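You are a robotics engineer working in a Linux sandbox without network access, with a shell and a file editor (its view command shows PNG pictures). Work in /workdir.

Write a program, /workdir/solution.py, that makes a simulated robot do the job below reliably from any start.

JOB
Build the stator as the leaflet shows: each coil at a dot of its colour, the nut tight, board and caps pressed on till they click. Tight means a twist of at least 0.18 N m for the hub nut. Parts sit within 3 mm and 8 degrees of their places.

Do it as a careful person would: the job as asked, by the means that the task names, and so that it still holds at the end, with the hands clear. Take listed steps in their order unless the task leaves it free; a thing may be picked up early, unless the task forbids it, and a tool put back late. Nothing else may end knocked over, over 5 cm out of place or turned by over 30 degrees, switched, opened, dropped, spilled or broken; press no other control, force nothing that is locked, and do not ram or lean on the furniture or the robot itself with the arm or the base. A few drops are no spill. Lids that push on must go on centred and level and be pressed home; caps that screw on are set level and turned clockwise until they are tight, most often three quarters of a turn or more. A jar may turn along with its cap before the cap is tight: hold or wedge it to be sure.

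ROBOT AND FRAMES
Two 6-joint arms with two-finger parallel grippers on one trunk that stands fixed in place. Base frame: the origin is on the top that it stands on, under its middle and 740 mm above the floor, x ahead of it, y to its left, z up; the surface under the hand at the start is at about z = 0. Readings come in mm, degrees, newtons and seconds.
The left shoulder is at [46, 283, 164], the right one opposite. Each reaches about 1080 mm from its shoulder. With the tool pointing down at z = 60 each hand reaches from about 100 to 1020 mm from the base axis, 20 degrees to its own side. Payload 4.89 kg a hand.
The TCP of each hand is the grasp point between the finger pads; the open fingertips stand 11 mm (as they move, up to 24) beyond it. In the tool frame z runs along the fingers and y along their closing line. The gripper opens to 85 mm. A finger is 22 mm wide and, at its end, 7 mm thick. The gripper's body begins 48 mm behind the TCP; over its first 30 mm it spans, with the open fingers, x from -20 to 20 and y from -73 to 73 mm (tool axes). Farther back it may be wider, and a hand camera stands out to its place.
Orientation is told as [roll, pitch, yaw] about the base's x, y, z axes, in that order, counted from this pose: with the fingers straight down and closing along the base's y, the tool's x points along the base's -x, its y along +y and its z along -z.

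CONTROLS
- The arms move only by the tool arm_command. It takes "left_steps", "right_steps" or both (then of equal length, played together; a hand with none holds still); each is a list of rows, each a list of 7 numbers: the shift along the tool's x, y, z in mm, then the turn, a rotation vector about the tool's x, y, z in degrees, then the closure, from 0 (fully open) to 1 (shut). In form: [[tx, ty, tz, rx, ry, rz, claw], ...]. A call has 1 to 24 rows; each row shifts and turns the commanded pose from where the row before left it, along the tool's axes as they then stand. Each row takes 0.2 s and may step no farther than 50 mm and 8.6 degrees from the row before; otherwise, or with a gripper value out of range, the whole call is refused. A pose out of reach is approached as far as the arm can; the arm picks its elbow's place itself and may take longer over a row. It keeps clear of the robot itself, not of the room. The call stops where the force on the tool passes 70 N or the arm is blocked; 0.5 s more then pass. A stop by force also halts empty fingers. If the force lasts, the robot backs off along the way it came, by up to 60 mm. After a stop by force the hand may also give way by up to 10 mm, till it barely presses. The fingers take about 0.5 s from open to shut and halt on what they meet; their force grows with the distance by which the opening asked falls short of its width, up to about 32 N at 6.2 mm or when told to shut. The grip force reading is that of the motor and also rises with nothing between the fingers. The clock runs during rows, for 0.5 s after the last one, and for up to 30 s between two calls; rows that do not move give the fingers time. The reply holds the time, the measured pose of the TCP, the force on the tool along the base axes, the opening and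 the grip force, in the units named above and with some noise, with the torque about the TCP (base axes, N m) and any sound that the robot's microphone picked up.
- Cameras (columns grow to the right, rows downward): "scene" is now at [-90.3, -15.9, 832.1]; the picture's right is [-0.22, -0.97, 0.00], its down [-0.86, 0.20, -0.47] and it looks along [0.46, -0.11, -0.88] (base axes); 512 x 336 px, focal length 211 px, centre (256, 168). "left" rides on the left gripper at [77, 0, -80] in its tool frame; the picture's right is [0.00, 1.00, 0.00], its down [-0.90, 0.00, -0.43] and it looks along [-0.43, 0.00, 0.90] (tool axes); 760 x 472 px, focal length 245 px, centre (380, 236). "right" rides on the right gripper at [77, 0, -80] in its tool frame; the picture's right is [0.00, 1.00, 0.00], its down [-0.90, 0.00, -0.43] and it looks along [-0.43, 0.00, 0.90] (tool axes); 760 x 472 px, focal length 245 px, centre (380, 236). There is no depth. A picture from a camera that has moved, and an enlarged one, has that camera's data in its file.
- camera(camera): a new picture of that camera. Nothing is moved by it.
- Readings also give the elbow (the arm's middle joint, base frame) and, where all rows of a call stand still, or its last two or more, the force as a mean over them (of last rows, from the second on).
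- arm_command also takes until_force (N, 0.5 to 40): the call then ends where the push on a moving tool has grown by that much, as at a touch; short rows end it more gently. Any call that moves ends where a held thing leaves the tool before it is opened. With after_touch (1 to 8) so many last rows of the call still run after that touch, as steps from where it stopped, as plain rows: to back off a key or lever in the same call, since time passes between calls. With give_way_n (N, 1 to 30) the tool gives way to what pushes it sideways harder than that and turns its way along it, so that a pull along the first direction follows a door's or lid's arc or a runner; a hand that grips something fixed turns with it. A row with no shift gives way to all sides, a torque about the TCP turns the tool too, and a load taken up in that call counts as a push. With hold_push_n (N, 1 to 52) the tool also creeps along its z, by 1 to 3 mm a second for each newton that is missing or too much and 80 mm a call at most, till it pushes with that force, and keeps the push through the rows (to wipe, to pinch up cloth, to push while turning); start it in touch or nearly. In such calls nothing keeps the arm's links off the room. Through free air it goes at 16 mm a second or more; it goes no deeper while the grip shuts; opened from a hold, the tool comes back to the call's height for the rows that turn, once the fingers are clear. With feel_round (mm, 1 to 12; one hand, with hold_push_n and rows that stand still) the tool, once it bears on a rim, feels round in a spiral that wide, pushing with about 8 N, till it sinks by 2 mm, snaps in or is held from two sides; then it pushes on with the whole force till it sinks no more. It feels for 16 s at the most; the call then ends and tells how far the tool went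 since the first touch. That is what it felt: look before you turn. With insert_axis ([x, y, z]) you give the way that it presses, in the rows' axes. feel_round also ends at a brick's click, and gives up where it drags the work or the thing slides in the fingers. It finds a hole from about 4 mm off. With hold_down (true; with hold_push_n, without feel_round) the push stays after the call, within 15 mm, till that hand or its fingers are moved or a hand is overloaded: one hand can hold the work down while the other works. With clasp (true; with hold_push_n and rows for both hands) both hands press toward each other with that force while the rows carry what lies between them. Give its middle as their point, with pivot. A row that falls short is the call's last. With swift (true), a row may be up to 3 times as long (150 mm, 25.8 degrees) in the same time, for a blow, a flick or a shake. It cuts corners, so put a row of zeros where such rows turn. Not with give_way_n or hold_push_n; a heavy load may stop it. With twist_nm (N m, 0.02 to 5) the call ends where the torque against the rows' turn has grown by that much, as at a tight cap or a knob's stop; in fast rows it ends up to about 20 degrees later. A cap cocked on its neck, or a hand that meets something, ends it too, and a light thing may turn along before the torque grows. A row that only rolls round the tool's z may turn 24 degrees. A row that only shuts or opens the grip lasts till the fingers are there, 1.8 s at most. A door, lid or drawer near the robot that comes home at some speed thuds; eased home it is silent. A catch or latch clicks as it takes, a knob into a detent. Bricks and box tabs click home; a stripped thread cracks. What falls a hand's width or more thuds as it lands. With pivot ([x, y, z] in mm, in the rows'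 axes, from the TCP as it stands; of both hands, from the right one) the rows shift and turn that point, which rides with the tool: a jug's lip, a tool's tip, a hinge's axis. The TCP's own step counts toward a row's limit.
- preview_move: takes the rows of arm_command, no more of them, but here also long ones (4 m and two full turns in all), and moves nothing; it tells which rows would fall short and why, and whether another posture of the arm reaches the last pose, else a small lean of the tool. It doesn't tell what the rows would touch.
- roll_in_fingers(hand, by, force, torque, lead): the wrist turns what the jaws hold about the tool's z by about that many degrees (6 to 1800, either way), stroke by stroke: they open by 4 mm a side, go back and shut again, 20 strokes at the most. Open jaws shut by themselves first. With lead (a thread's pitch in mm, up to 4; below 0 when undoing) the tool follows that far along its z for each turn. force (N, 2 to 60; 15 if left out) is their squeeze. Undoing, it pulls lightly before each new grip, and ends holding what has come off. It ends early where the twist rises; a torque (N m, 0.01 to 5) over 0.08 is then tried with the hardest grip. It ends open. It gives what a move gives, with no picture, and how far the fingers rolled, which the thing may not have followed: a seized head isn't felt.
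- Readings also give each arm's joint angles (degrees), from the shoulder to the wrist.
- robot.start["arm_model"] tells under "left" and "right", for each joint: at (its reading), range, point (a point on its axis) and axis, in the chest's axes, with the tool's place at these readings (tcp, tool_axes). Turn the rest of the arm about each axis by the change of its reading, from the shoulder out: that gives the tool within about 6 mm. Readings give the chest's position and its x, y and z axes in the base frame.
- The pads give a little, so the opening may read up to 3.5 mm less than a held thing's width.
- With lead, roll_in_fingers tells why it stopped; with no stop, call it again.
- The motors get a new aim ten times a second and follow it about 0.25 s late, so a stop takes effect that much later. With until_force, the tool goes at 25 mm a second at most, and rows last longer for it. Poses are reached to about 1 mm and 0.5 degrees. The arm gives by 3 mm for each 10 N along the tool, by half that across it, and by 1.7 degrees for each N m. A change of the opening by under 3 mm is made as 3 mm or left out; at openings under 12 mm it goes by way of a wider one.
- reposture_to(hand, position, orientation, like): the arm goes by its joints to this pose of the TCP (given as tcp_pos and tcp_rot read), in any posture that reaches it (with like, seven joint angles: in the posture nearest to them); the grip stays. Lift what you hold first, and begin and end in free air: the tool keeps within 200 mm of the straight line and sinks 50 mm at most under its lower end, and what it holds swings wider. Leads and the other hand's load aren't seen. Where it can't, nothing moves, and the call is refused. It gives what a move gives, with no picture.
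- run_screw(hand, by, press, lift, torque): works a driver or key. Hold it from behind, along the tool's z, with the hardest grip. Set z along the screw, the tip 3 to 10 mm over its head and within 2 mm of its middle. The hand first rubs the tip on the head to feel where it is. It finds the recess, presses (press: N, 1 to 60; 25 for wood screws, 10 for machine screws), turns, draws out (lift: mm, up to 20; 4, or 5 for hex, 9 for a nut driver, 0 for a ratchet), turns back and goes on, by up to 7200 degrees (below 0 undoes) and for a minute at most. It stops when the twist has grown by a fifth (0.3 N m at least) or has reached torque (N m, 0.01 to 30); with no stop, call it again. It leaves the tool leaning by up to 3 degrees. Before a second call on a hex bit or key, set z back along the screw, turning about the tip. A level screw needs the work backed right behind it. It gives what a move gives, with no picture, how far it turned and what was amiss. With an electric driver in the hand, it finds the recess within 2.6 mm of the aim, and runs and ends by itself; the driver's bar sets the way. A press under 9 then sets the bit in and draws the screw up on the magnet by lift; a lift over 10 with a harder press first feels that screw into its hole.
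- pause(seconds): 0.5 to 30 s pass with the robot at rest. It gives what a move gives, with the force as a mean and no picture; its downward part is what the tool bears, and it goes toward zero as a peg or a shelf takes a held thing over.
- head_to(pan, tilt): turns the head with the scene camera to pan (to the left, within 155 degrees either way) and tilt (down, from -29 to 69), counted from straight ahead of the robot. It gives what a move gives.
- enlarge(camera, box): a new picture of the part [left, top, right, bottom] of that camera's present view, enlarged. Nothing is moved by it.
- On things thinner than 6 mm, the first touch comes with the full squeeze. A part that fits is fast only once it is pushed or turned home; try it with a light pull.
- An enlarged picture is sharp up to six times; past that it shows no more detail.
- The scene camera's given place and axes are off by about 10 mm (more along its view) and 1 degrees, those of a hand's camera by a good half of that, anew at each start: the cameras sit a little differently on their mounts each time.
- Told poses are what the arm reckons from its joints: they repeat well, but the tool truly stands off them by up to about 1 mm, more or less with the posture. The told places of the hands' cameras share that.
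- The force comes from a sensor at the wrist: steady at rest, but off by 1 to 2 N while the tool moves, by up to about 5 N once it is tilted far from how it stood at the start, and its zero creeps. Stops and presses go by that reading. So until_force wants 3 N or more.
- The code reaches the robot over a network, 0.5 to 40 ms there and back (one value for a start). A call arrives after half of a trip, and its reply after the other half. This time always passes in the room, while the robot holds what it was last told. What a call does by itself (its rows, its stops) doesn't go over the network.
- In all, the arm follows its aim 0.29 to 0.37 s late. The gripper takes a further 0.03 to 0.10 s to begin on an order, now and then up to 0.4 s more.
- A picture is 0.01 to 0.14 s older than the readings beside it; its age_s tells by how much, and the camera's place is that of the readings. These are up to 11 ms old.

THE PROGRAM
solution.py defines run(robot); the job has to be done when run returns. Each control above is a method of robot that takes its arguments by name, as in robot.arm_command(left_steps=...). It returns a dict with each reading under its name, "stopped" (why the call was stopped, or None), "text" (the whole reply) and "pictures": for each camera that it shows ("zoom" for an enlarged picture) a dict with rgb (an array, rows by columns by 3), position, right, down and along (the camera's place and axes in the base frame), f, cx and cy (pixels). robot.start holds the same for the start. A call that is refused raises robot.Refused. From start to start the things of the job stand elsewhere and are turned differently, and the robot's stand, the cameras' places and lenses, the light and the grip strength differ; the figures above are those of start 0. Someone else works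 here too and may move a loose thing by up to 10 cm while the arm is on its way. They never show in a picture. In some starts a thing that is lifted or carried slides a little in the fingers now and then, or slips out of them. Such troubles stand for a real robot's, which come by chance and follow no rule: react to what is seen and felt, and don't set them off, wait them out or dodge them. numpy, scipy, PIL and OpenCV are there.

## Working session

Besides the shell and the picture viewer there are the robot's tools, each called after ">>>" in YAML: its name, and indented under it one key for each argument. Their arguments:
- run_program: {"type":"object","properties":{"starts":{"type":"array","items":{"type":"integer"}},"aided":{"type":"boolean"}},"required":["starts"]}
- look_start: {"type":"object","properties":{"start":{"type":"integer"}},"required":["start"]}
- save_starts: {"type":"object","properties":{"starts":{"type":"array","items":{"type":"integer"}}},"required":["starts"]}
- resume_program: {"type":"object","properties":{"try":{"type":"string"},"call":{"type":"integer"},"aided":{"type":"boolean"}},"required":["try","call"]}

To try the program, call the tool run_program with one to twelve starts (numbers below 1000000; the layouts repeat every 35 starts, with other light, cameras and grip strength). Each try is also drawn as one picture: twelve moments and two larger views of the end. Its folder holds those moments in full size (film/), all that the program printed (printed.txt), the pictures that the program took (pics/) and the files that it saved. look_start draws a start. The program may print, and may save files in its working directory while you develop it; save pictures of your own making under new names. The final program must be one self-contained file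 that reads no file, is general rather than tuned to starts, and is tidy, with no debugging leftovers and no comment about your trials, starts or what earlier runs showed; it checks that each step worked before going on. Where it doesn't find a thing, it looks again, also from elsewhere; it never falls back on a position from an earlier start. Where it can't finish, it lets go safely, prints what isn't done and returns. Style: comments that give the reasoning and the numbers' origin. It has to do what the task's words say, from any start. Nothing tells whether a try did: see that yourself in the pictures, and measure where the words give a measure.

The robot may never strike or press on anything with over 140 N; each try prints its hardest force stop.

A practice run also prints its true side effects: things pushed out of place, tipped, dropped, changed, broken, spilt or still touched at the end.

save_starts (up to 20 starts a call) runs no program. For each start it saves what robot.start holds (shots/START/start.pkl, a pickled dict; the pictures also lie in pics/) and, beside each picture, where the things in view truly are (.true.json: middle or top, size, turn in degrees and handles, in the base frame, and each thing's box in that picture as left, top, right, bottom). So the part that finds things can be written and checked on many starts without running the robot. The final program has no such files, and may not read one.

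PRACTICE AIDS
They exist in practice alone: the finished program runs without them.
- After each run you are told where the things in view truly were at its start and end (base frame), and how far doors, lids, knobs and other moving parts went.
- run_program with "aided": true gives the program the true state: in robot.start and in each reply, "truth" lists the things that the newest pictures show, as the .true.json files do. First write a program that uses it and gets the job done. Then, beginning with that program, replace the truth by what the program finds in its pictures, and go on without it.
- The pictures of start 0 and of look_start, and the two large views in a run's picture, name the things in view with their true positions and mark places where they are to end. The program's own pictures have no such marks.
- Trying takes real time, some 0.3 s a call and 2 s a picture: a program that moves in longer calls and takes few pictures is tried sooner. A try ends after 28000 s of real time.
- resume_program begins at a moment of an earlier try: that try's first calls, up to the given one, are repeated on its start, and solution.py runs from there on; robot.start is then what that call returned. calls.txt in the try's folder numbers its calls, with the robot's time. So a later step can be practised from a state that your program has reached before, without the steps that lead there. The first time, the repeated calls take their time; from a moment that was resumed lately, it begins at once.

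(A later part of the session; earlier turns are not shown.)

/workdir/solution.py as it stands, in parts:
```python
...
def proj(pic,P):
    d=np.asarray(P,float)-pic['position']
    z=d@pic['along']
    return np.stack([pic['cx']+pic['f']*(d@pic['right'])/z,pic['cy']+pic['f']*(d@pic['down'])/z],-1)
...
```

```bash
cd /workdir
cat > kin.py <<'E'
import numpy as np
from scipy.spatial.transform import Rotation as Rot
UP=np.array([0,0,1.])
def fk(s,q):
    q=np.radians(np.atleast_2d(q));a=-s*q[:,0]
    u=np.stack([np.cos(a),np.sin(a),0*a],1);n=s*np.stack([np.sin(a),-np.cos(a),0*a],1)
    d=lambda t:u*np.sin(t)[:,None]+UP*np.cos(t)[:,None]
    S=np.array([60,420*s,164.])+0*u
    E=S+425*d(q[:,1]);W1=E+392*d(q[:,1]+q[:,2]);tm=q[:,1]+q[:,2]-q[:,3]+np.pi/2;m=d(tm)
    W2=W1+134*n;W3=W2+100*m
    tz=n*np.cos(q[:,4:5])+d(tm+np.pi/2)*np.sin(q[:,4:5])
    tx=-m*np.cos(q[:,5:6])+s*np.cross(tz,m)*np.sin(q[:,5:6])
    return dict(S=S,E=E,W1=W1,W2=W2,W3=W3,n=n,m=m,p=W3+242*tz,R=np.stack([tx,np.cross(tz,tx),tz],2))
def ik(s,p,R,flip=1):
    p=np.atleast_2d(p);R=R.reshape(-1,3,3);tz=R[:,:,2];tx=R[:,:,0]
    W=p-242*tz-[60,420*s,164];r=np.hypot(W[:,0],W[:,1])
    a=np.arctan2(W[:,1],W[:,0])+s*np.arcsin(134/r)
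    u=np.stack([np.cos(a),np.sin(a),0*a],1);n=s*np.stack([np.sin(a),-np.cos(a),0*a],1)
    q5=flip*np.arccos((tz*n).sum(1));tm=np.arctan2(flip*(tz*u).sum(1),flip*tz[:,2])-np.pi/2
    m=u*np.sin(tm)[:,None]+UP*np.cos(tm)[:,None];V=W-100*m;x=(V*u).sum(1);z=V[:,2]
    q3=np.arccos((x*x+z*z-425**2-392**2)/(2*425*392));q2=np.arctan2(x,z)-np.arctan2(392*np.sin(q3),425+392*np.cos(q3))
    q6=np.arctan2(s*(tx*np.cross(tz,m)).sum(1),-(tx*m).sum(1))
    q=np.degrees(np.stack([-s*a,q2,q3,q2+q3+np.pi/2-tm,q5,q6],1));lo=np.array([-180,-180,0,-76,-180,-180])
    return (q-lo)%360+lo
def segdist(a,b,c,d):
    u=b-a;v=d-c;w=a-c;dot=lambda x,y:(x*y).sum(-1)
    A=dot(u,u)+1e-9;B=dot(u,v);C=dot(v,v)+1e-9;D=dot(u,w);E=dot(v,w)
    s=np.clip((B*E-C*D)/(A*C-B*B+1e-6),0,1);t=np.clip((B*s+E)/C,0,1);s=np.clip((B*t-D)/A,0,1)
    return np.linalg.norm(w+s[...,None]*u-t[...,None]*v,axis=-1)
def caps(k,w):
    S,E,W1,W2,W3,n,m,p,R=[k[x] for x in 'S E W1 W2 W3 n m p R'.split()]
    T=lambda *v:p+R@np.array(v,float)
    return dict(base=(S-164*UP,S+20*UP,60),sh=(S+38*n,S+158*n,60),upper=(S+138*n,E+138*n,50),elbow=(E+27*n,E+147*n,55),fore=(E+7*n,W1+7*n,38),
      w1=(W1-13*n,W1+127*n,40),w2=(W2-10*m,W2+110*m,40),w3=(T(0,0,-262),T(0,0,-110),40),cam=(T(50,0,-115),T(82,0,-100),22),box=(T(-42,0,-95),T(-42,0,-112),18),
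      links=(T(0,-52,-70),T(0,52,-70),20),f1=(T(0,w/2+20,-40),T(0,w/2+5,8),13),f2=(T(0,-w/2-20,-40),T(0,-w/2-5,8),13))
A=np.array
MAST=dict(disc=(A([0,0,0.]),A([0,0,5.]),58),foot=(A([-100,0,100.]),A([48,0,100.]),24),mast=(A([-4,0,105.]),A([-155,0,800.]),20))
if __name__=='__main__':
    import pickle,re,collections
    o,qa,qb=pickle.load(open('runs/013_start0/pv.pkl','rb'))
    print(fk(-1,np.delete(qa,2))['p'],fk(1,np.delete(qb,2))['p'],ik(1,[350,750,380],np.diag([-1.,1,-1])))
    other={'o'+k:v for k,v in caps(fk(1,np.delete(qb,2)),85).items()}
    G=collections.defaultdict(list)
    for P,B,Q,claw,t in o:
        m=re.search(r'\(row 2: ([^;]*); short by ([\d.]+)',t)
        if not m: continue
        X=B+(P-B)/np.linalg.norm(P-B)*float(m[2]);q=ik(-1,X,Q);c=caps(fk(-1,q),85)
        if 'meet' not in m[1]: G[m[1]].append(q[0].round()); continue
        D={}
        for i in c:
            for j,v in {**MAST,**other,**({k:c[k] for k in('base','sh','upper')} if i not in('base','sh','upper','elbow','fore') else {}),**({'fore':c['fore']} if i in('w3','cam','box','links','f1','f2') else {})}.items():
                D[i,j]=float(segdist(c[i][0],c[i][1],v[0],v[1])[0]-c[i][2]-v[2])
        k=min(D,key=D.get);G[k].append(D[k])
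    for k,v in sorted(G.items(),key=lambda x:str(x[0])):
        print(k,len(v),np.percentile(v,[0,10,50,90,100]).round() if isinstance(k,tuple) else np.array(v)[:3].tolist())
E
python3 kin.py
```

```text
[[ 448.79099765 -249.07533473  299.08566691]] [[346.97762569 750.48945451 378.29010003]] [[-66.45066133  -9.70765505  93.98529007  84.27763502  90.
  -66.45066133]]
('box', 'mast') 9 [-5. -5.  1.  4.  5.]
('box', 'osh') 3 [ 7.  8. 10. 13. 13.]
('box', 'oupper') 6 [ 9. 12. 21. 39. 43.]
('box', 'sh') 5 [23. 23. 28. 30. 30.]
('cam', 'base') 3 [17. 18. 21. 23. 24.]
('cam', 'foot') 1 [-20. -20. -20. -20. -20.]
('cam', 'fore') 1 [37. 37. 37. 37. 37.]
('cam', 'mast') 20 [-13. -11.  -6.  -4.  -3.]
('cam', 'osh') 4 [-4. -2.  2.  8. 11.]
('cam', 'oupper') 11 [-3. -2. 12. 22. 45.]
('cam', 'sh') 59 [ 7. 12. 20. 28. 36.]
('elbow', 'mast') 58 [-4. -1. 12. 26. 39.]
('f1', 'base') 4 [17. 18. 19. 20. 20.]
('f1', 'disc') 1 [-2. -2. -2. -2. -2.]
('f1', 'foot') 10 [-33. -25. -20.  -6.  -5.]
('f1', 'mast') 19 [-9. -5. -2.  2.  3.]
('f1', 'osh') 7 [12. 13. 20. 30. 34.]
('f1', 'oupper') 3 [17. 20. 34. 40. 41.]
('f1', 'sh') 87 [ 4. 14. 21. 30. 35.]
('f2', 'base') 2 [14. 15. 16. 18. 18.]
('f2', 'disc') 1 [-14. -14. -14. -14. -14.]
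('f2', 'foot') 7 [-11. -11.  -8.  -1.  -0.]
('f2', 'mast') 7 [-6. -6. -3.  1.  2.]
('f2', 'osh') 1 [5. 5. 5. 5. 5.]
('f2', 'oupper') 1 [19. 19. 19. 19. 19.]
('f2', 'sh') 58 [ 3. 14. 22. 33. 40.]
('links', 'foot') 7 [-25. -20. -11.  -4.  -3.]
('links', 'mast') 13 [-7. -5. -3.  3.  5.]
('links', 'osh') 3 [ 5.  5.  5.  9. 10.]
('links', 'oupper') 1 [42. 42. 42. 42. 42.]
('links', 'sh') 26 [22. 25. 30. 33. 35.]
('w1', 'base') 56 [36. 36. 38. 41. 42.]
('w2', 'mast') 35 [-8. -6.  1. 12. 14.]
('w2', 'oupper') 4 [14. 16. 29. 38. 39.]
('w2', 'upper') 8 [37. 38. 39. 42. 44.]
('w3', 'mast') 2 [-3. -3. -3. -3. -2.]
('w3', 'oupper') 1 [24. 24. 24. 24. 24.]
joint 6 at its end (1 is at the shoulder) 21 [[71.0, 27.0, 104.0, 132.0, 90.0, 176.0], [70.0, -19.0, 122.0, 103.0, 90.0, 176.0], [-65.0, -46.0, 143.0, 86.0, 94.0, -176.0]]
the arm can't take that pose from this posture 7 [[6.0, -72.0, 132.0, 60.0, 90.0, -1.0], [-32.0, -76.0, 129.0, 53.0, 90.0, -160.0], [-35.0, -74.0, 130.0, 56.0, 90.0, 0.0]]
```

```bash
cd /workdir; cat > fitcaps.py <<'E'
from kin import *
import pickle,re,collections
from scipy.optimize import least_squares
o,qa,qb=pickle.load(open('runs/013_start0/pv.pkl','rb'))
X=[];Qs=[];W=[]
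for P,B,Q,claw,t in o:
    m=re.search(r'\(row 2: ([^;]*); short by ([\d.]+)',t)
    if m and 'meet' in m[1]: X.append(B+(P-B)/np.linalg.norm(P-B)*float(m[2]));Qs.append(Q);W.append(claw)
q=ik(-1,np.array(X),np.array(Qs));W=np.array(W);k=fk(-1,q);ko=fk(1,np.delete(qb,2))
P0=dict(rb=65,rsh=62,sh1=160,ru=52,rel=58,el1=147,rf=40,rw1=45,w10=-13,rw2=45,rw3=40,rcam=22,camx=82,rbox=18,rl=20,ly=52,rfi=13,fy=20,cw=0,rm=20,mx0=-4,mx1=-155,rfoot=24,foot1=48,footz=100,rdisc=58,mb=12,mm=0,mo=12)
def caps2(k,w,P):
    S,E,W1,W2,W3,n,m,p,R=[k[x] for x in 'S E W1 W2 W3 n m p R'.split()]
    T=lambda x,y,z:p+R[:,:,0]*x+R[:,:,1]*np.reshape(y,(-1,1))+R[:,:,2]*z
    return dict(base=(S-164*UP,S+20*UP,P['rb']),sh=(S+38*n,S+P['sh1']*n,P['rsh']),upper=(S+138*n,E+138*n,P['ru']),elbow=(E+7*n,E+P['el1']*n,P['rel']),fore=(E+7*n,W1+7*n,P['rf']),
      w1=(W1+P['w10']*n,W1+127*n,P['rw1']),w2=(W2-10*m,W2+110*m,P['rw2']),w3=(T(0,0,-262),T(0,0,-110),P['rw3']),cam=(T(50,0,-115),T(P['camx'],0,-100),P['rcam']),box=(T(-42,0,-95),T(-42,0,-112),P['rbox']),
      links=(T(0,-P['ly'],-70),T(0,P['ly'],-70),P['rl']),f1=(T(0,w/2+P['fy'],-40),T(0,w/2+5,0),P['rfi']),f2=(T(0,-w/2-P['fy'],-40),T(0,-w/2-5,0),P['rfi']))
def dist(v):
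    P=dict(zip(P0,v));c=caps2(k,85-W*P['cw'],P);oc=caps2(ko,85,P)
    M=dict(disc=(A([0,0,0.]),A([0,0,5.]),P['rdisc']),foot=(A([-100,0,P['footz']]),A([P['foot1'],0,P['footz']]),P['rfoot']),mast=(A([P['mx0'],0,105.]),A([P['mx1'],0,800.]),P['rm']))
    D={}
    for i in c:
        for j,b,mg in [(j,b,P['mm']) for j,b in M.items()]+[('o'+j,oc[j],P['mo']) for j in('base','sh','upper')]+([(j,c[j],P['mb']) for j in('base','sh','upper')] if i not in('base','sh','upper','elbow','fore') else []):
            D[i,j]=segdist(c[i][0],c[i][1],b[0],b[1])-c[i][2]-b[2]-mg
    return D
v0=np.array(list(P0.values()),float);sg=np.array([60 if n=='cw' else 12 for n in P0])
r=least_squares(lambda v:np.r_[np.min(list(dist(v).values()),0)/3,(v-v0)/sg],v0,loss='soft_l1')
print({n:round(x) for n,x in zip(P0,r.x)})
D=dist(r.x);K=list(D);M=np.array(list(D.values()));a=M.argmin(0);d=M.min(0);print(np.percentile(d,[0,5,25,50,75,95,100]).round(1))
print('; '.join(f'{K[i]} {(a==i).sum()} {np.percentile(d[a==i],[0,50,100]).round()}' for i in set(a) if (a==i).sum()>3))
E
python3 fitcaps.py
```

```text
{'rb': 62, 'rsh': 63, 'sh1': 149, 'ru': 60, 'rel': 61, 'el1': 159, 'rf': 40, 'rw1': 54, 'w10': -13, 'rw2': 49, 'rw3': 39, 'rcam': 13, 'camx': 87, 'rbox': 21, 'rl': 16, 'ly': 61, 'rfi': 12, 'fy': 25, 'cw': -1, 'rm': 24, 'mx0': -4, 'mx1': -186, 'rfoot': 9, 'foot1': 30, 'footz': 103, 'rdisc': 63, 'mb': 22, 'mm': -2, 'mo': 9}
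[-18.6  -8.1  -2.4   0.    2.3   7.2  19.8]
('elbow', 'mast') 43 [-10.   0.  14.]; ('w1', 'base') 50 [-2. -0.  4.]; ('w2', 'mast') 37 [-12.  -0.  11.]; ('w2', 'oupper') 13 [-15.  -2.  19.]; ('w2', 'upper') 32 [-4. -0.  3.]; ('cam', 'mast') 20 [-8.  2.  7.]; ('cam', 'oupper') 8 [-18.  -5.   7.]; ('cam', 'sh') 48 [-12.   0.   6.]; ('box', 'mast') 13 [-10.  -0.   6.]; ('box', 'oupper') 7 [-14.   1.  20.]; ('box', 'sh') 6 [-5.  0.  2.]; ('links', 'mast') 9 [-6.  1.  3.]; ('links', 'sh') 24 [-9.  0.  6.]; ('f1', 'foot') 5 [-6. -1.  2.]; ('f1', 'mast') 26 [-5. -1.  5.]; ('f1', 'oupper') 4 [-6.  9. 18.]; ('f1', 'base') 4 [-7. -1.  1.]; ('f1', 'sh') 90 [-12.  -0.   9.]; ('f2', 'disc') 5 [-11.   0.   5.]; ('f2', 'mast') 12 [-4.  0.  3.]; ('f2', 'sh') 62 [-19.   1.  13.]
```

```bash
cd /workdir
python3 -c "
import pickle,numpy as np,cv2
for s in range(0,37,3):
    d=pickle.load(open(f'shots/{s}/start.pkl','rb'));o=[]
    for c in('scene','left','right'):
        im=d['pictures'][c]['rgb'].astype(np.float32)+1
        a=np.log(im[...,1]/im[...,0]);b=np.log(im[...,1]/im[...,2])
        m=(a>.25)&(a<.85)&(b>.12)&(b<.6)&(im[...,1]>70)
        g=cv2.cvtColor(d['pictures'][c]['rgb'],cv2.COLOR_RGB2GRAY).astype(np.float32)
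        nz=np.median(np.abs(g-cv2.blur(g,(3,3)))[m])
        o.append('%.2f %.2f (%.2f %.2f) G%3d n%.1f'%(np.median(a[m]),np.median(b[m]),np.subtract(*np.percentile(a[m],[84,16]))/2,np.subtract(*np.percentile(b[m],[84,16]))/2,np.median(im[...,1][m]),nz))
    print(s,' | '.join(o))
"
```

```text
0 0.47 0.30 (0.05 0.02) G142 n1.7 | 0.48 0.28 (0.05 0.02) G146 n0.6 | 0.48 0.29 (0.05 0.02) G158 n0.6
3 0.54 0.24 (0.05 0.02) G150 n1.2 | 0.46 0.26 (0.05 0.02) G182 n1.1 | 0.49 0.25 (0.06 0.02) G192 n1.1
6 0.47 0.26 (0.05 0.02) G180 n1.0 | 0.45 0.25 (0.05 0.02) G174 n0.7 | 0.48 0.27 (0.06 0.02) G153 n0.4
9 0.53 0.21 (0.07 0.03) G107 n1.3 | 0.61 0.17 (0.07 0.02) G120 n0.7 | 0.51 0.20 (0.06 0.02) G159 n0.6
12 0.53 0.27 (0.08 0.03) G144 n0.9 | 0.47 0.28 (0.09 0.04) G145 n0.9 | 0.53 0.21 (0.09 0.03) G152 n1.0
15 0.57 0.22 (0.04 0.02) G138 n1.4 | 0.45 0.28 (0.05 0.02) G168 n1.1 | 0.49 0.24 (0.05 0.02) G149 n0.6
18 0.45 0.33 (0.08 0.03) G158 n0.9 | 0.46 0.31 (0.08 0.03) G173 n0.7 | 0.47 0.30 (0.09 0.03) G162 n0.9
21 0.44 0.28 (0.07 0.03) G184 n1.8 | 0.41 0.28 (0.08 0.03) G171 n1.0 | 0.46 0.25 (0.09 0.03) G182 n0.8
24 0.58 0.19 (0.05 0.02) G165 n1.0 | 0.51 0.20 (0.06 0.02) G152 n0.9 | 0.50 0.21 (0.06 0.03) G146 n1.0
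27 0.47 0.35 (0.06 0.02) G145 n0.7 | 0.49 0.29 (0.07 0.03) G188 n1.2 | 0.50 0.29 (0.07 0.02) G159 n0.7
30 0.44 0.34 (0.05 0.02) G172 n0.8 | 0.49 0.29 (0.06 0.02) G168 n0.6 | 0.47 0.30 (0.05 0.02) G163 n0.6
33 0.56 0.22 (0.04 0.02) G148 n0.8 | 0.50 0.25 (0.05 0.02) G158 n0.4 | 0.47 0.26 (0.06 0.02) G181 n1.3
36 0.48 0.25 (0.06 0.02) G169 n1.1 | 0.51 0.26 (0.04 0.02) G186 n0.6 | 0.51 0.24 (0.06 0.02) G184 n0.9
```

```bash
mkdir -p /workdir/src; cd /workdir; cat > src/10_head.py <<'E'
"""Builds the segmented stator of the leaflet.

Order of work, as on the leaflet: four yellow, four green and four blue coils, the terminal plate,
the spacer, the nut, the hall board and the three caps.

Every part goes through the same loop: find it, look at it again from just above, grip it, see how
it sits in the fingers, line it up with its seat in the same picture, push it home by feel, let go
and check it by eye. A part that lies on its side, or that no hand can take with the grip it needs
for assembly, is first stood upright on a free spot of the bench.

Units are mm, degrees, newtons and seconds. Poses are 4 x 4 matrices, in the base frame unless
said otherwise. The sizes of the parts were triangulated from close pictures of them.
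"""
import heapq
import itertools

import cv2
import numpy as np
from scipy import ndimage
from scipy.optimize import least_squares
from scipy.spatial import ConvexHull
from scipy.spatial.transform import Rotation

X, Y, Z = np.eye(3)


class Trouble(Exception):
    """A step did not work. The message says what was seen or felt."""


# ---------------------------------------------------------------------------------------------
# Poses
# ---------------------------------------------------------------------------------------------

def make_pose(axes, place=(0, 0, 0)):
    pose = np.eye(4)
    pose[:3, :3] = axes
    pose[:3, 3] = place
    return pose


def shift(place):
    return make_pose(np.eye(3), place)


def turn(vector):
    """The turn by a rotation vector in degrees."""
    return make_pose(Rotation.from_rotvec(vector, degrees=True).as_matrix())


def nudge(six):
    """A shift (first three numbers) and a turn (last three) as one pose."""
    return shift(six[:3]) @ turn(six[3:])


def inverse(pose):
    return make_pose(pose[:3, :3].T, -pose[:3, :3].T @ pose[:3, 3])


def apply(pose, points):
    return np.asarray(points, float) @ pose[:3, :3].T + pose[:3, 3]


def difference(start, end):
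    """The six numbers that nudge start onto end, in start's own axes."""
    step = inverse(start) @ end
    return np.r_[step[:3, 3], Rotation.from_matrix(step[:3, :3]).as_rotvec(degrees=True)]


def apart(start, end):
    """The distance and the angle between two poses."""
    six = difference(start, end)
    return np.linalg.norm(six[:3]), np.linalg.norm(six[3:])


def unit(vectors):
    return vectors / (np.linalg.norm(vectors, axis=-1, keepdims=True) + 1e-12)


def polar(radius, angle, z=0.0):
    return np.array([radius * np.cos(np.radians(angle)), radius * np.sin(np.radians(angle)), z])


def heading(vector):
    return np.degrees(np.arctan2(vector[1], vector[0]))


DOWN = make_pose(np.diag([-1.0, 1.0, -1.0]))    # the tool at roll = pitch = yaw = 0


E
cat > src/20_shapes.py <<'E'
# ---------------------------------------------------------------------------------------------
# Shapes: each thing is a few convex pieces of one colour each
# ---------------------------------------------------------------------------------------------

def box(x, y, z, bevel=0.0):
    """The corners of a box, given by its ranges; bevel breaks its edges."""
    low, high = np.transpose([x, y, z]).astype(float)
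    insets = (1 - np.eye(3)) * bevel
    return np.array([corner for inset in insets
                     for corner in itertools.product(*zip(low + inset, high - inset))])


def lathe(profile, at=(0, 0), sides=24):
    """The corners of a round body about an upright axis; profile lists (radius, height)."""
    return np.array([polar(radius, angle, z) + [*at, 0] for radius, z in profile
                     for angle in np.arange(sides) * 360 / sides])


def spot(radius, z, at=(0, 0)):
    """A round mark or hole, drawn as a film on a level face."""
    return lathe([(radius, z - 0.05), (radius, z + 0.05)], at)


def upright_prism(outline, z):
    """A prism whose outline lists (x, y) for one side and is mirrored to the other."""
    return np.array([(x, side * y, h) for x, y in outline for side in (1, -1) for h in z])


class Shape:
    """Convex pieces, with points along their edges for matching against pictures."""

    def __init__(self, pieces):
        self.colours = [colour for colour, _ in pieces]
        self.corners = np.vstack([corners for _, corners in pieces])
        self.planes = []
        samples = []
        for number, (_, corners) in enumerate(pieces):
            hull = ConvexHull(corners)
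            self.planes.append(np.unique(hull.equations.round(5), axis=0))
            for face, neighbours in enumerate(hull.neighbors):
                for opposite, other in enumerate(neighbours):
                    normals = hull.equations[[face, other], :3]
                    a, b = corners[np.delete(hull.simplices[face], opposite)]
                    length = np.linalg.norm(b - a)
                    if other < face or normals[0] @ normals[1] > 0.9999 or length < 0.3:
                        continue
                    count = int(np.ceil(length / 1.5))
                    samples += [(*(a + (b - a) * (k + 0.5) / count), *unit(b - a),
                                 *normals.ravel(), number) for k in range(count)]
        samples = np.array(samples)
        self.points, self.tangents = samples[:, 0:3], samples[:, 3:6]
        self.normals = samples[:, 6:12].reshape(-1, 2, 3)
        self.radius = np.linalg.norm(self.corners, axis=1).max()

    def cast(self, pose, origin, targets):
        """For the rays from origin to targets: the first piece hit (-1 for none), and how far
        along the ray (1 is at the target)."""
        back = inverse(pose)
        origin = apply(back, origin)
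        rays = (apply(back, targets) - origin).astype(np.float32)
        first, depth = np.full(len(rays), -1), np.full(len(rays), np.inf)
        for number, planes in enumerate(self.planes):
            slope = planes[:, :3].astype(np.float32) @ rays.T + np.float32(1e-9)
            reach = -(planes[:, :3] @ origin + planes[:, 3]).astype(np.float32)[:, None] / slope
            enter = np.where(slope < 0, reach, 0).max(0)
            hit = (enter < np.where(slope > 0, reach, np.inf).min(0)) & (enter < depth)
            first[hit], depth[hit] = number, enter[hit]
        return first, depth

    def depth_inside(self, points):
        """How deep each point, given in the shape's frame, lies inside it (below 0: outside)."""
        return np.max([-(points @ planes[:, :3].T + planes[:, 3]).max(-1)
                       for planes in self.planes], axis=0)


def fingertip(opening):
    """How far the fingertips stand beyond the TCP, found by touching the bench."""
    return float(np.interp(opening, [0, 22, 40, 60, 85], [24.4, 24.3, 22.8, 19.2, 11.0]))


def finger_boxes(opening):
    """The ranges of pad, backing and knuckle of the finger on the tool's +y side."""
    tip, face = fingertip(opening), opening / 2
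    return [((-11, 11), (face, face + 7), (tip - 42, tip)),
            ((-10, 10), (face + 7, face + 13.5), (tip - 42, tip - 8)),
            ((-17, 17), (face, face + 27), (tip - 75, tip - 42))]


def finger_shape(opening):
    """The fingers as they hide things from the hand's own camera, a little oversize."""
    return Shape([("hand", box(np.add(x, [-1, 1]), np.add(y, [0, 1]), np.add(z, [-20, 0.7]))
                   * [1, side, 1]) for x, y, z in finger_boxes(opening) for side in (1, -1)])


def winding(x_ends, proud):
    """A stretch of a coil's winding: a rounded rectangle that grows toward the shoe."""
    corners = []
    for x in x_ends:
        thickness = np.interp(x, [-7.0, 11.1], [7.4, 9.4]) + proud
        for angle, y, z in itertools.product(range(0, 91, 15), (1, -1), (1, -1)):
            across, up, _ = polar(thickness, angle) + [4.3, 12.5, 0]
            corners.append((x, y * across, z * up))
    return np.array(corners)


def coil_shape(colour):
    """x runs from the dovetail to the pole shoe, z along the dovetail."""
    shoe = [(13.3, 18.3)] + [(17.9 - y * y / 162, y) for y in (0, 4.6, 9.2, 13.7, 18.3)]
    return Shape([(colour, box((-9.2, -7.0), (-12.4, 12.4), (-24, 24), 0.5)),
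                  (colour, box((11.1, 13.3), (-15.2, 15.2), (-24, 24), 0.5)),
                  ("copper", winding((-7.0, 11.1), 0.0)),
                  (colour, winding((-1.0, 5.0), 0.2)),
                  ("iron", upright_prism([(-18.2, 6.6), (-9.2, 3.3)], (-12, 12))),
                  ("iron", upright_prism(shoe, (-12, 12)))])


STUDS = {"yellow": (20.7, -30.0), "green": (36.4, 0.0), "blue": (20.7, 30.0)}   # on the plate
PINS = (-31.7, 20.4)                                                            # x and +-y


def plate_shape():
    """x runs toward the keyway; the origin is in the middle of the underside."""
    pieces = [("dark", lathe([(50, 0), (50, 3)], sides=48)),
              ("dark", lathe([(14, 3), (14, 14)])),
              ("hole", spot(8, 14)), ("pale", spot(1.2, 14.1, (12.2, 0)))]
    for colour, at in STUDS.items():
        pieces += [(colour, spot(9, 3, at)),
                   ("stud", lathe([(2, 3), (2, 11.8), (1.4, 12.5)], at, 12))]
    for side in (1, -1):
        pieces.append(("pale", lathe([(2, 3), (2, 7.3), (1.3, 8)], (PINS[0], side * PINS[1]), 12)))
    return Shape(pieces)


def spacer_shape():
    return Shape([("brass", lathe([(10.8, -6), (11.5, -5.3), (11.5, 5.3), (10.8, 6)])),
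                  ("hole", spot(8.2, 6)), ("hole", spot(8.2, -6))])


def nut_shape():
    """Two of its flats face along y."""
    return Shape([("pale", lathe([(12.7, -4.7), (12.7, 4.7)], sides=6)),
                  ("pale", lathe([(10.1, -5.5), (11, -4.7), (11, 4.7), (10.1, 5.5)])),
                  ("hole", spot(7.3, 5.5)), ("hole", spot(7.3, -5.5))])


def board_shape():
    """The sensors are on the -x side; the origin is on the underside, between the holes."""
    pieces = [("green", box((-10, 10), (-27, 27), (0, 1.6))),
              ("pale", box((-3.8, 8.2), (-10, 10), (1.6, 14.6), 0.8)),
              ("dark", box((-1.3, 5.7), (-8, 8), (14.55, 14.65)))]
    pieces += [("hole", spot(2.5, 1.6, (0, side * PINS[1]))) for side in (1, -1)]
    pieces += [("dark", box((-8.8, -6.8), (y - 2.2, y + 2.2), (1.6, 6.5))) for y in (-12, 0, 12)]
    return Shape(pieces)


def cap_shape(colour):
    """The closed, chamfered end is up."""
    return Shape([(colour, lathe([(6.4, -10.5), (6.4, 9.0), (4.9, 10.5)])),
                  ("hole", spot(2.6, -10.5))])


E
cat > src/30_view.py <<'E'
# ---------------------------------------------------------------------------------------------
# Pictures
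# ---------------------------------------------------------------------------------------------

# Colours are told apart by log(green / red) and log(green / blue), which shade does not change.
BENCH_TINT = np.array([0.47, 0.25])     # the bench mat, averaged over many lights and cameras


def tints(rgb):
    logs = np.log(rgb + 6.0)            # the 6 keeps grain in black areas from looking coloured
    return logs[..., 1] - logs[..., 0], logs[..., 1] - logs[..., 2]


def bench_pixels(rgb):
    over_red, over_blue = tints(rgb)
    return ((over_red > 0.25) & (over_red < 0.75) & (over_blue > 0.1) & (over_blue < 0.45)
            & (rgb[..., 1] > 60))


def white_balance(rgb):
    """The channel gains that give the bench, seen in a wide picture, its usual colour."""
    rgb = cv2.blur(rgb.astype(np.float32), (3, 3))
    mat = bench_pixels(rgb)
    if mat.mean() < 0.03:
        return np.ones(3, np.float32)
    red, blue = np.exp([np.median(tint[mat]) for tint in tints(rgb)] - BENCH_TINT)
    return np.array([red, 1, blue], np.float32)


def colour_maps(rgb, bench_level):
    """For each colour, how surely (0 to 1) each pixel has it."""
    def above(values, limit, width=0.1):
        return np.clip((values - limit) / width + 0.5, 0, 1)

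    a, b = tints(rgb)
    light = rgb[..., 1] / bench_level
    grey = 1 - above(np.hypot(a - 0.03, 1.3 * b), 0.25)
    return {"yellow": above(b, 0.62) * above(a, -0.42) * (1 - above(a, 0.22)),
            "brass": above(b, 0.55) * above(a, -0.7) * (1 - above(a, 0.25)),
            "copper": above(b, 0.3) * (1 - above(a, -0.42)),
            "green": above(b, 0.4, 0.08) * above(a, 0.22),
            "blue": (1 - above(b, -0.28)) * above(a, 0.05),
            "pale": grey * above(light, 0.7, 0.2),
            "dark": grey * (1 - above(light, 0.7, 0.2)),
            "bench": (above(a, 0.25) * (1 - above(a, 0.75)) * above(b, 0.1)
                      * (1 - above(b, 0.42, 0.08)))}


def told_camera(picture):
    """The camera's pose as told: x to the picture's right, y down it, z along the view."""
    axes = np.column_stack([picture["right"], picture["down"], picture["along"]])
    return make_pose(Rotation.from_matrix(axes).as_matrix(), picture["position"])


class View:
    """A picture and the camera that took it. tool and opening are those of a camera's hand."""

    def __init__(self, picture, camera, gains, tool=None, opening=None):
        raw = picture["rgb"].astype(np.float32)
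        self.rgb = cv2.GaussianBlur(raw, (0, 0), 0.7) * gains
        self.camera, self.tool = camera, tool
        self.fingers = None if tool is None else finger_shape(opening)
        self.focal = picture["f"]
        self.centre = np.array([picture["cx"], picture["cy"]]) - 0.5    # pixel 0 spans 0 to 1
        # Each picture has its own exposure; the bench is the measure of light and dark.
        mat = bench_pixels(self.rgb)
        self.bench_level = np.median(self.rgb[mat, 1]) if mat.mean() > 0.05 else 150.0

    @property
    def eye(self):
        return self.camera[:3, 3]

    def pixels(self, points):
        local = apply(inverse(self.camera), points)
        return self.centre + self.focal * local[..., :2] / np.maximum(local[..., 2:], 1e-3)

    def on_level(self, pixels, z):
        """Where the rays through these pixels meet the level plane at height z."""
        flat = (np.asarray(pixels, float) - self.centre) / self.focal
        rays = np.concatenate([flat, np.ones_like(flat[..., :1])], -1) @ self.camera[:3, :3].T
        return self.eye + rays * (z - self.eye[2]) / rays[..., 2:]

    def shows(self, points):
        """Whether each point is in the picture and not behind the camera's own fingers."""
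        flat = points.reshape(-1, 3)
        pixels = self.pixels(flat)
        seen = ((pixels > 1) & (pixels < np.subtract(self.rgb.shape[1::-1], 2))).all(1)
        if self.fingers is not None:
            seen[seen] = self.fingers.cast(self.tool, self.eye, flat[seen])[1] > 1
        return seen.reshape(points.shape[:-1])

    def colours_at(self, pixels):
        return cv2.remap(self.rgb, pixels.astype(np.float32), None, cv2.INTER_LINEAR,
                         borderMode=cv2.BORDER_REPLICATE)

    def flatten(self, frame, half, cell):
        """The picture redrawn on the x-y plane of a frame, out to half from its origin: the
        cells' places, their colour maps, and which of them the picture shows."""
        steps = np.arange(-int(half / cell), int(half / cell) + 1) * cell
        places = apply(frame, np.stack(np.meshgrid(steps, steps, [0], indexing="ij"), -1)[:, :, 0])
        seen = self.shows(places)
        maps = colour_maps(self.colours_at(self.pixels(places)), self.bench_level)
        return places, {name: (sure * seen).astype(np.float32) for name, sure in maps.items()}, seen


def match_colours(view, shape, colours, guesses, reach, frame=None):
    """Slides each guessed pose over the x-y plane of a frame (level if none is given), by up to
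    reach, to where the shape's colours best cover those of the picture. Gives (overlap, pose),
    the best first; the overlap is the shared area over the joint area, from 0 to 1."""
    middle = np.mean([apply(guess, shape.corners).mean(0) for guess in guesses], axis=0)
    frame = shift(middle) @ make_pose(np.eye(3) if frame is None else frame[:3, :3])
    cell = max(0.6, shape.radius / 35)
    halo = 2 * int(4 / cell) + 1                        # no such colour is expected 4 mm around
    inner = int((1.15 * shape.radius + 6) / cell)
    slide = int(np.ceil(reach / cell))
    places, maps, seen = view.flatten(frame, (inner + slide + 0.5) * cell, cell)
    window = places[slide:-slide, slide:-slide]
    seen = seen.astype(np.float32)
    coloured = np.minimum(sum(maps[colour] for colour in colours), 1)

    def cover(image, mask):
        return cv2.matchTemplate(image, mask.astype(np.float32), cv2.TM_CCORR)

    found = []
    for guess in guesses:
        piece = shape.cast(guess, view.eye, window.reshape(-1, 3))[0].reshape(window.shape[:2])
        drawn = np.array(shape.colours + [""])[piece]
        expected = np.isin(drawn, colours)
        around = cv2.dilate((piece >= 0).astype(np.uint8), np.ones((halo, halo), np.uint8))
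        shared = sum(cover(maps[colour], drawn == colour) for colour in colours)
        # What is hidden counts a little, so that a sliver at the picture's edge cannot win.
        joint = (cover(0.9 * seen + 0.1, expected) + cover(coloured, (around > 0) & (drawn != "hole"))
                 - shared)
        overlap = shared / (joint + 1)
        best = np.unravel_index(overlap.argmax(), overlap.shape)
        offset = frame[:3, :2] @ (np.array(best) - slide) * cell
        found.append((float(overlap[best]), shift(offset) @ guess))
    return sorted(found, key=lambda entry: -entry[0])


def visible_edges(view, shape, pose):
    """Which of the shape's edge points are outlines or sharp creases that the picture shows."""
    sight = apply(inverse(pose), view.eye) - shape.points
    facing = np.einsum("nkj,nj->nk", shape.normals, sight) > 0
    sharp = (shape.normals[:, 0] * shape.normals[:, 1]).sum(1) < 0.5
    chosen = np.flatnonzero((facing[:, 0] != facing[:, 1]) | (facing.all(1) & sharp))
    points = apply(pose, shape.points[chosen])
    hidden = (1 - shape.cast(pose, view.eye, points)[1]) * np.linalg.norm(sight[chosen], axis=1)
    return chosen[(hidden < 0.25) & view.shows(points)]


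def nearest_edges(view, shape, pose, chosen, reach):
    """Looks across each edge point, up to reach mm to either side, for the picture's edge.
    Gives the pixel found, the direction across, the pixels per mm and whether there was one."""
    points = apply(pose, shape.points[chosen])
    pixels = view.pixels(points)
    along = unit(view.pixels(points + 0.1 * shape.tangents[chosen] @ pose[:3, :3].T) - pixels)
    across = along[:, ::-1] * [1, -1]
    scale = np.median(view.focal / apply(inverse(view.camera), points)[:, 2])
    span = max(reach * scale, 2.0)
    steps = np.arange(-np.ceil(span) - 2, np.ceil(span) + 2.1, 0.5)
    lines = pixels[:, None] + steps[:, None] * across[:, None]
    # The root evens out light and shade; three lines side by side even out the grain.
    profile = np.sqrt(sum(view.colours_at(lines + k * along[:, None]) for k in (-1.5, 0, 1.5)) / 3)
    slope = np.linalg.norm(profile[:, 4:] - profile[:, :-4], axis=2)
    left, here, right = slope[:, :-2], slope[:, 1:-1], slope[:, 2:]
    steps = steps[3:-3]
    merit = np.where((here >= left) & (here > right), here, 0) * np.exp(-(steps / span) ** 2)
    rows, best = np.arange(len(points)), merit.argmax(1)
    left, here, right = left[rows, best], here[rows, best], right[rows, best]
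    offset = steps[best] + 0.25 * (right - left) / np.maximum(2 * here - left - right, 1e-6)
    found = (merit[rows, best] > 0) & (here > 0.45)     # grain alone stays under this
    return pixels + offset[:, None] * across, across, scale, found


def fit_edges(views, shape, pose, slack, axes=np.eye(4)):
    """Refines a pose till the shape's edges lie on those of the pictures. slack tells how far the
    pose may be off along and about the given axes (mm and degrees). Gives the pose and the share
    of the shape's edges that the pictures confirm."""
    centre = make_pose(axes[:3, :3], pose[:3, 3])
    local = inverse(centre) @ pose
    six, share = np.zeros(6), 0.0
    for reach in (1.6, 1.2, 0.8, 0.6, 0.45, 0.45):
        now = centre @ nudge(six) @ local
        slopes, misses, fits = [], [], []
        for view in views:
            chosen = visible_edges(view, shape, now)
            if len(chosen) < 12:
                continue
            edge, across, scale, found = nearest_edges(view, shape, now, chosen, reach)

            def miss(change):
                points = apply(centre @ nudge(six + change) @ local, shape.points[chosen])
                return ((view.pixels(points) - edge) * across).sum(1) / scale

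            base = miss(np.zeros(6))
            slopes.append(np.array([(miss(step) - base) / 0.01 for step in np.eye(6) * 0.01]).T[found])
            misses.append(base[found])
            fits.append(found & (np.abs(base) < max(0.25, 1.0 / scale)))
        if not fits:
            return pose, 0.0
        slopes, misses, share = np.vstack(slopes), np.concatenate(misses), np.concatenate(fits).mean()
        change, stiff = np.zeros(6), np.diag(1 / np.square(slack))
        for _ in range(4):
            # Neighbouring points share their errors, so each counts as good to 0.5 mm only.
            weight = 1 / 0.5 ** 2 / (1 + ((misses + slopes @ change) / (0.35 * reach)) ** 2) ** 2
            change = -np.linalg.solve(slopes.T * weight @ slopes + stiff,
                                      slopes.T * weight @ misses + stiff @ six)
        six += change
    return centre @ nudge(six) @ local, float(share)


E
cat > build.sh <<'E'
#!/bin/bash
cd /workdir; cat src/*.py > lib.py; if [ -n "$1" ]; then cat lib.py "$@" > solution.py; else cp lib.py solution.py; fi
E
chmod +x build.sh; cat src/*.py > lib.py
cat > dev.py <<'E'
from lib import *
import pickle,json,glob,time
np.set_printoptions(suppress=True,linewidth=160,precision=2)
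def overlay(v,shape,T,im=None,col=(255,0,255),crop=None,size=420):
    if im is None: im=np.clip(v.rgb[:,:,::-1],0,255).astype(np.uint8).copy()
    ch=visible_edges(v,shape,T);u=v.pixels(apply(T,shape.points[ch]))
    c=v.pixels(apply(T,shape.corners));lo=c.min(0);hi=c.max(0);m=(lo+hi)/2;h=(hi-lo).max()*.58;k=size/2/h
    out=cv2.warpAffine(im,np.array([[k,0,size/2-k*m[0]],[0,k,size/2-k*m[1]]]),(size,size),flags=cv2.INTER_CUBIC)
    for p in (u-m)*k+size/2: cv2.circle(out,(int(p[0]*16),int(p[1]*16)),14,col,-1,cv2.LINE_AA,4)
    return out
def sheet(ims,cols,name='a'):
    H=max(i.shape[0] for i in ims);W=max(i.shape[1] for i in ims);rows=(len(ims)+cols-1)//cols
    o=np.zeros((rows*H,cols*W,3),np.uint8)
    for k,i in enumerate(ims): o[k//cols*H:k//cols*H+i.shape[0],k%cols*W:k%cols*W+i.shape[1]]=i
    cv2.imwrite(f'/workdir/v/{name}.png',o)
def label(im,t): cv2.putText(im,t,(4,16),0,.5,(0,0,0),3);cv2.putText(im,t,(4,16),0,.5,(255,255,255),1);return im
def old_view(run,name,w=85):
    import cal0
    p=pickle.load(open(f'/workdir/runs/{run}/saved.pkl','rb'))[name];c=cal0.cam(p,np.load('/workdir/q0.npy')[5:])
    return View(p,told_camera(c),np.ones(3,np.float32),make_pose(p['R'],p['tcp']),w)
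E
cat > t1.py <<'E'
from dev import *
ims=[]
def go(names,shape,cols,P,tilt=np.eye(4),run='007_start0',w=85):
    vs=[old_view(run,n,w) for n in names];t=time.time()
    m=match_colours(vs[0],shape,cols,[shift(P)@turn(Z*a)@tilt for a in range(0,360,10)],8);t1=time.time()
    T,s=fit_edges(vs,shape,m[0][1],[3,3,3,2,2,10]);print(names,round(m[0][0],2),m[0][1][:3,3],T[:3,3],Rotation.from_matrix(T[:3,:3]).as_euler('xyz',degrees=True),round(s,2),round(t1-t,2),round(time.time()-t1,2))
    for v,n in zip(vs,names): ims.append(label(overlay(v,shape,T),n))
go(['coil0','coil1','coil3','coil4'],coil_shape('yellow'),['yellow','copper'],[308,-331,28])
go(['plate0','plate1'],plate_shape(),['dark','yellow','green','blue'],[401,38,0])
go(['board0','board1'],board_shape(),['green','pale','dark'],[487,-138,0])
go(['cap0','cap1'],cap_shape('blue'),['blue'],[390,-359,6.4],turn(Y*90))
go(['spacer0'],spacer_shape(),['brass'],[180,-100,6])
go(['nut0'],nut_shape(),['pale'],[620,-393,5.5])
sheet(ims,4)
E
python3 t1.py
```

```text
['coil0', 'coil1', 'coil3', 'coil4'] 0.77 [ 308.   -330.12   28.  ] [ 307.98 -330.34   28.37] [   0.06    0.08 -176.86] 0.74 0.25 0.08
['plate0', 'plate1'] 0.85 [401.    39.43   0.  ] [401.03  37.63   0.42] [ 0.74 -0.13 14.07] 0.44 0.49 0.06
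['board0', 'board1'] 0.47 [ 487.   -138.82    0.  ] [ 486.69 -138.46    0.41] [  0.63  -0.66 -27.79] 0.77 0.25 0.04
['cap0', 'cap1'] 0.95 [ 389.4 -358.4    6.4] [ 389.29 -358.25    6.89] [ -8.35  89.77 -88.81] 0.55 0.1 0.01
['spacer0'] 0.93 [180.  -99.4   6. ] [180.01 -99.14  -1.03] [-0.16  0.01 10.37] 0.73 0.12 0.01
['nut0'] 0.84 [ 619.4 -394.2    5.5] [ 619.62 -393.66    8.24] [-1.4   1.04 53.66] 0.99 0.14 0.01
```

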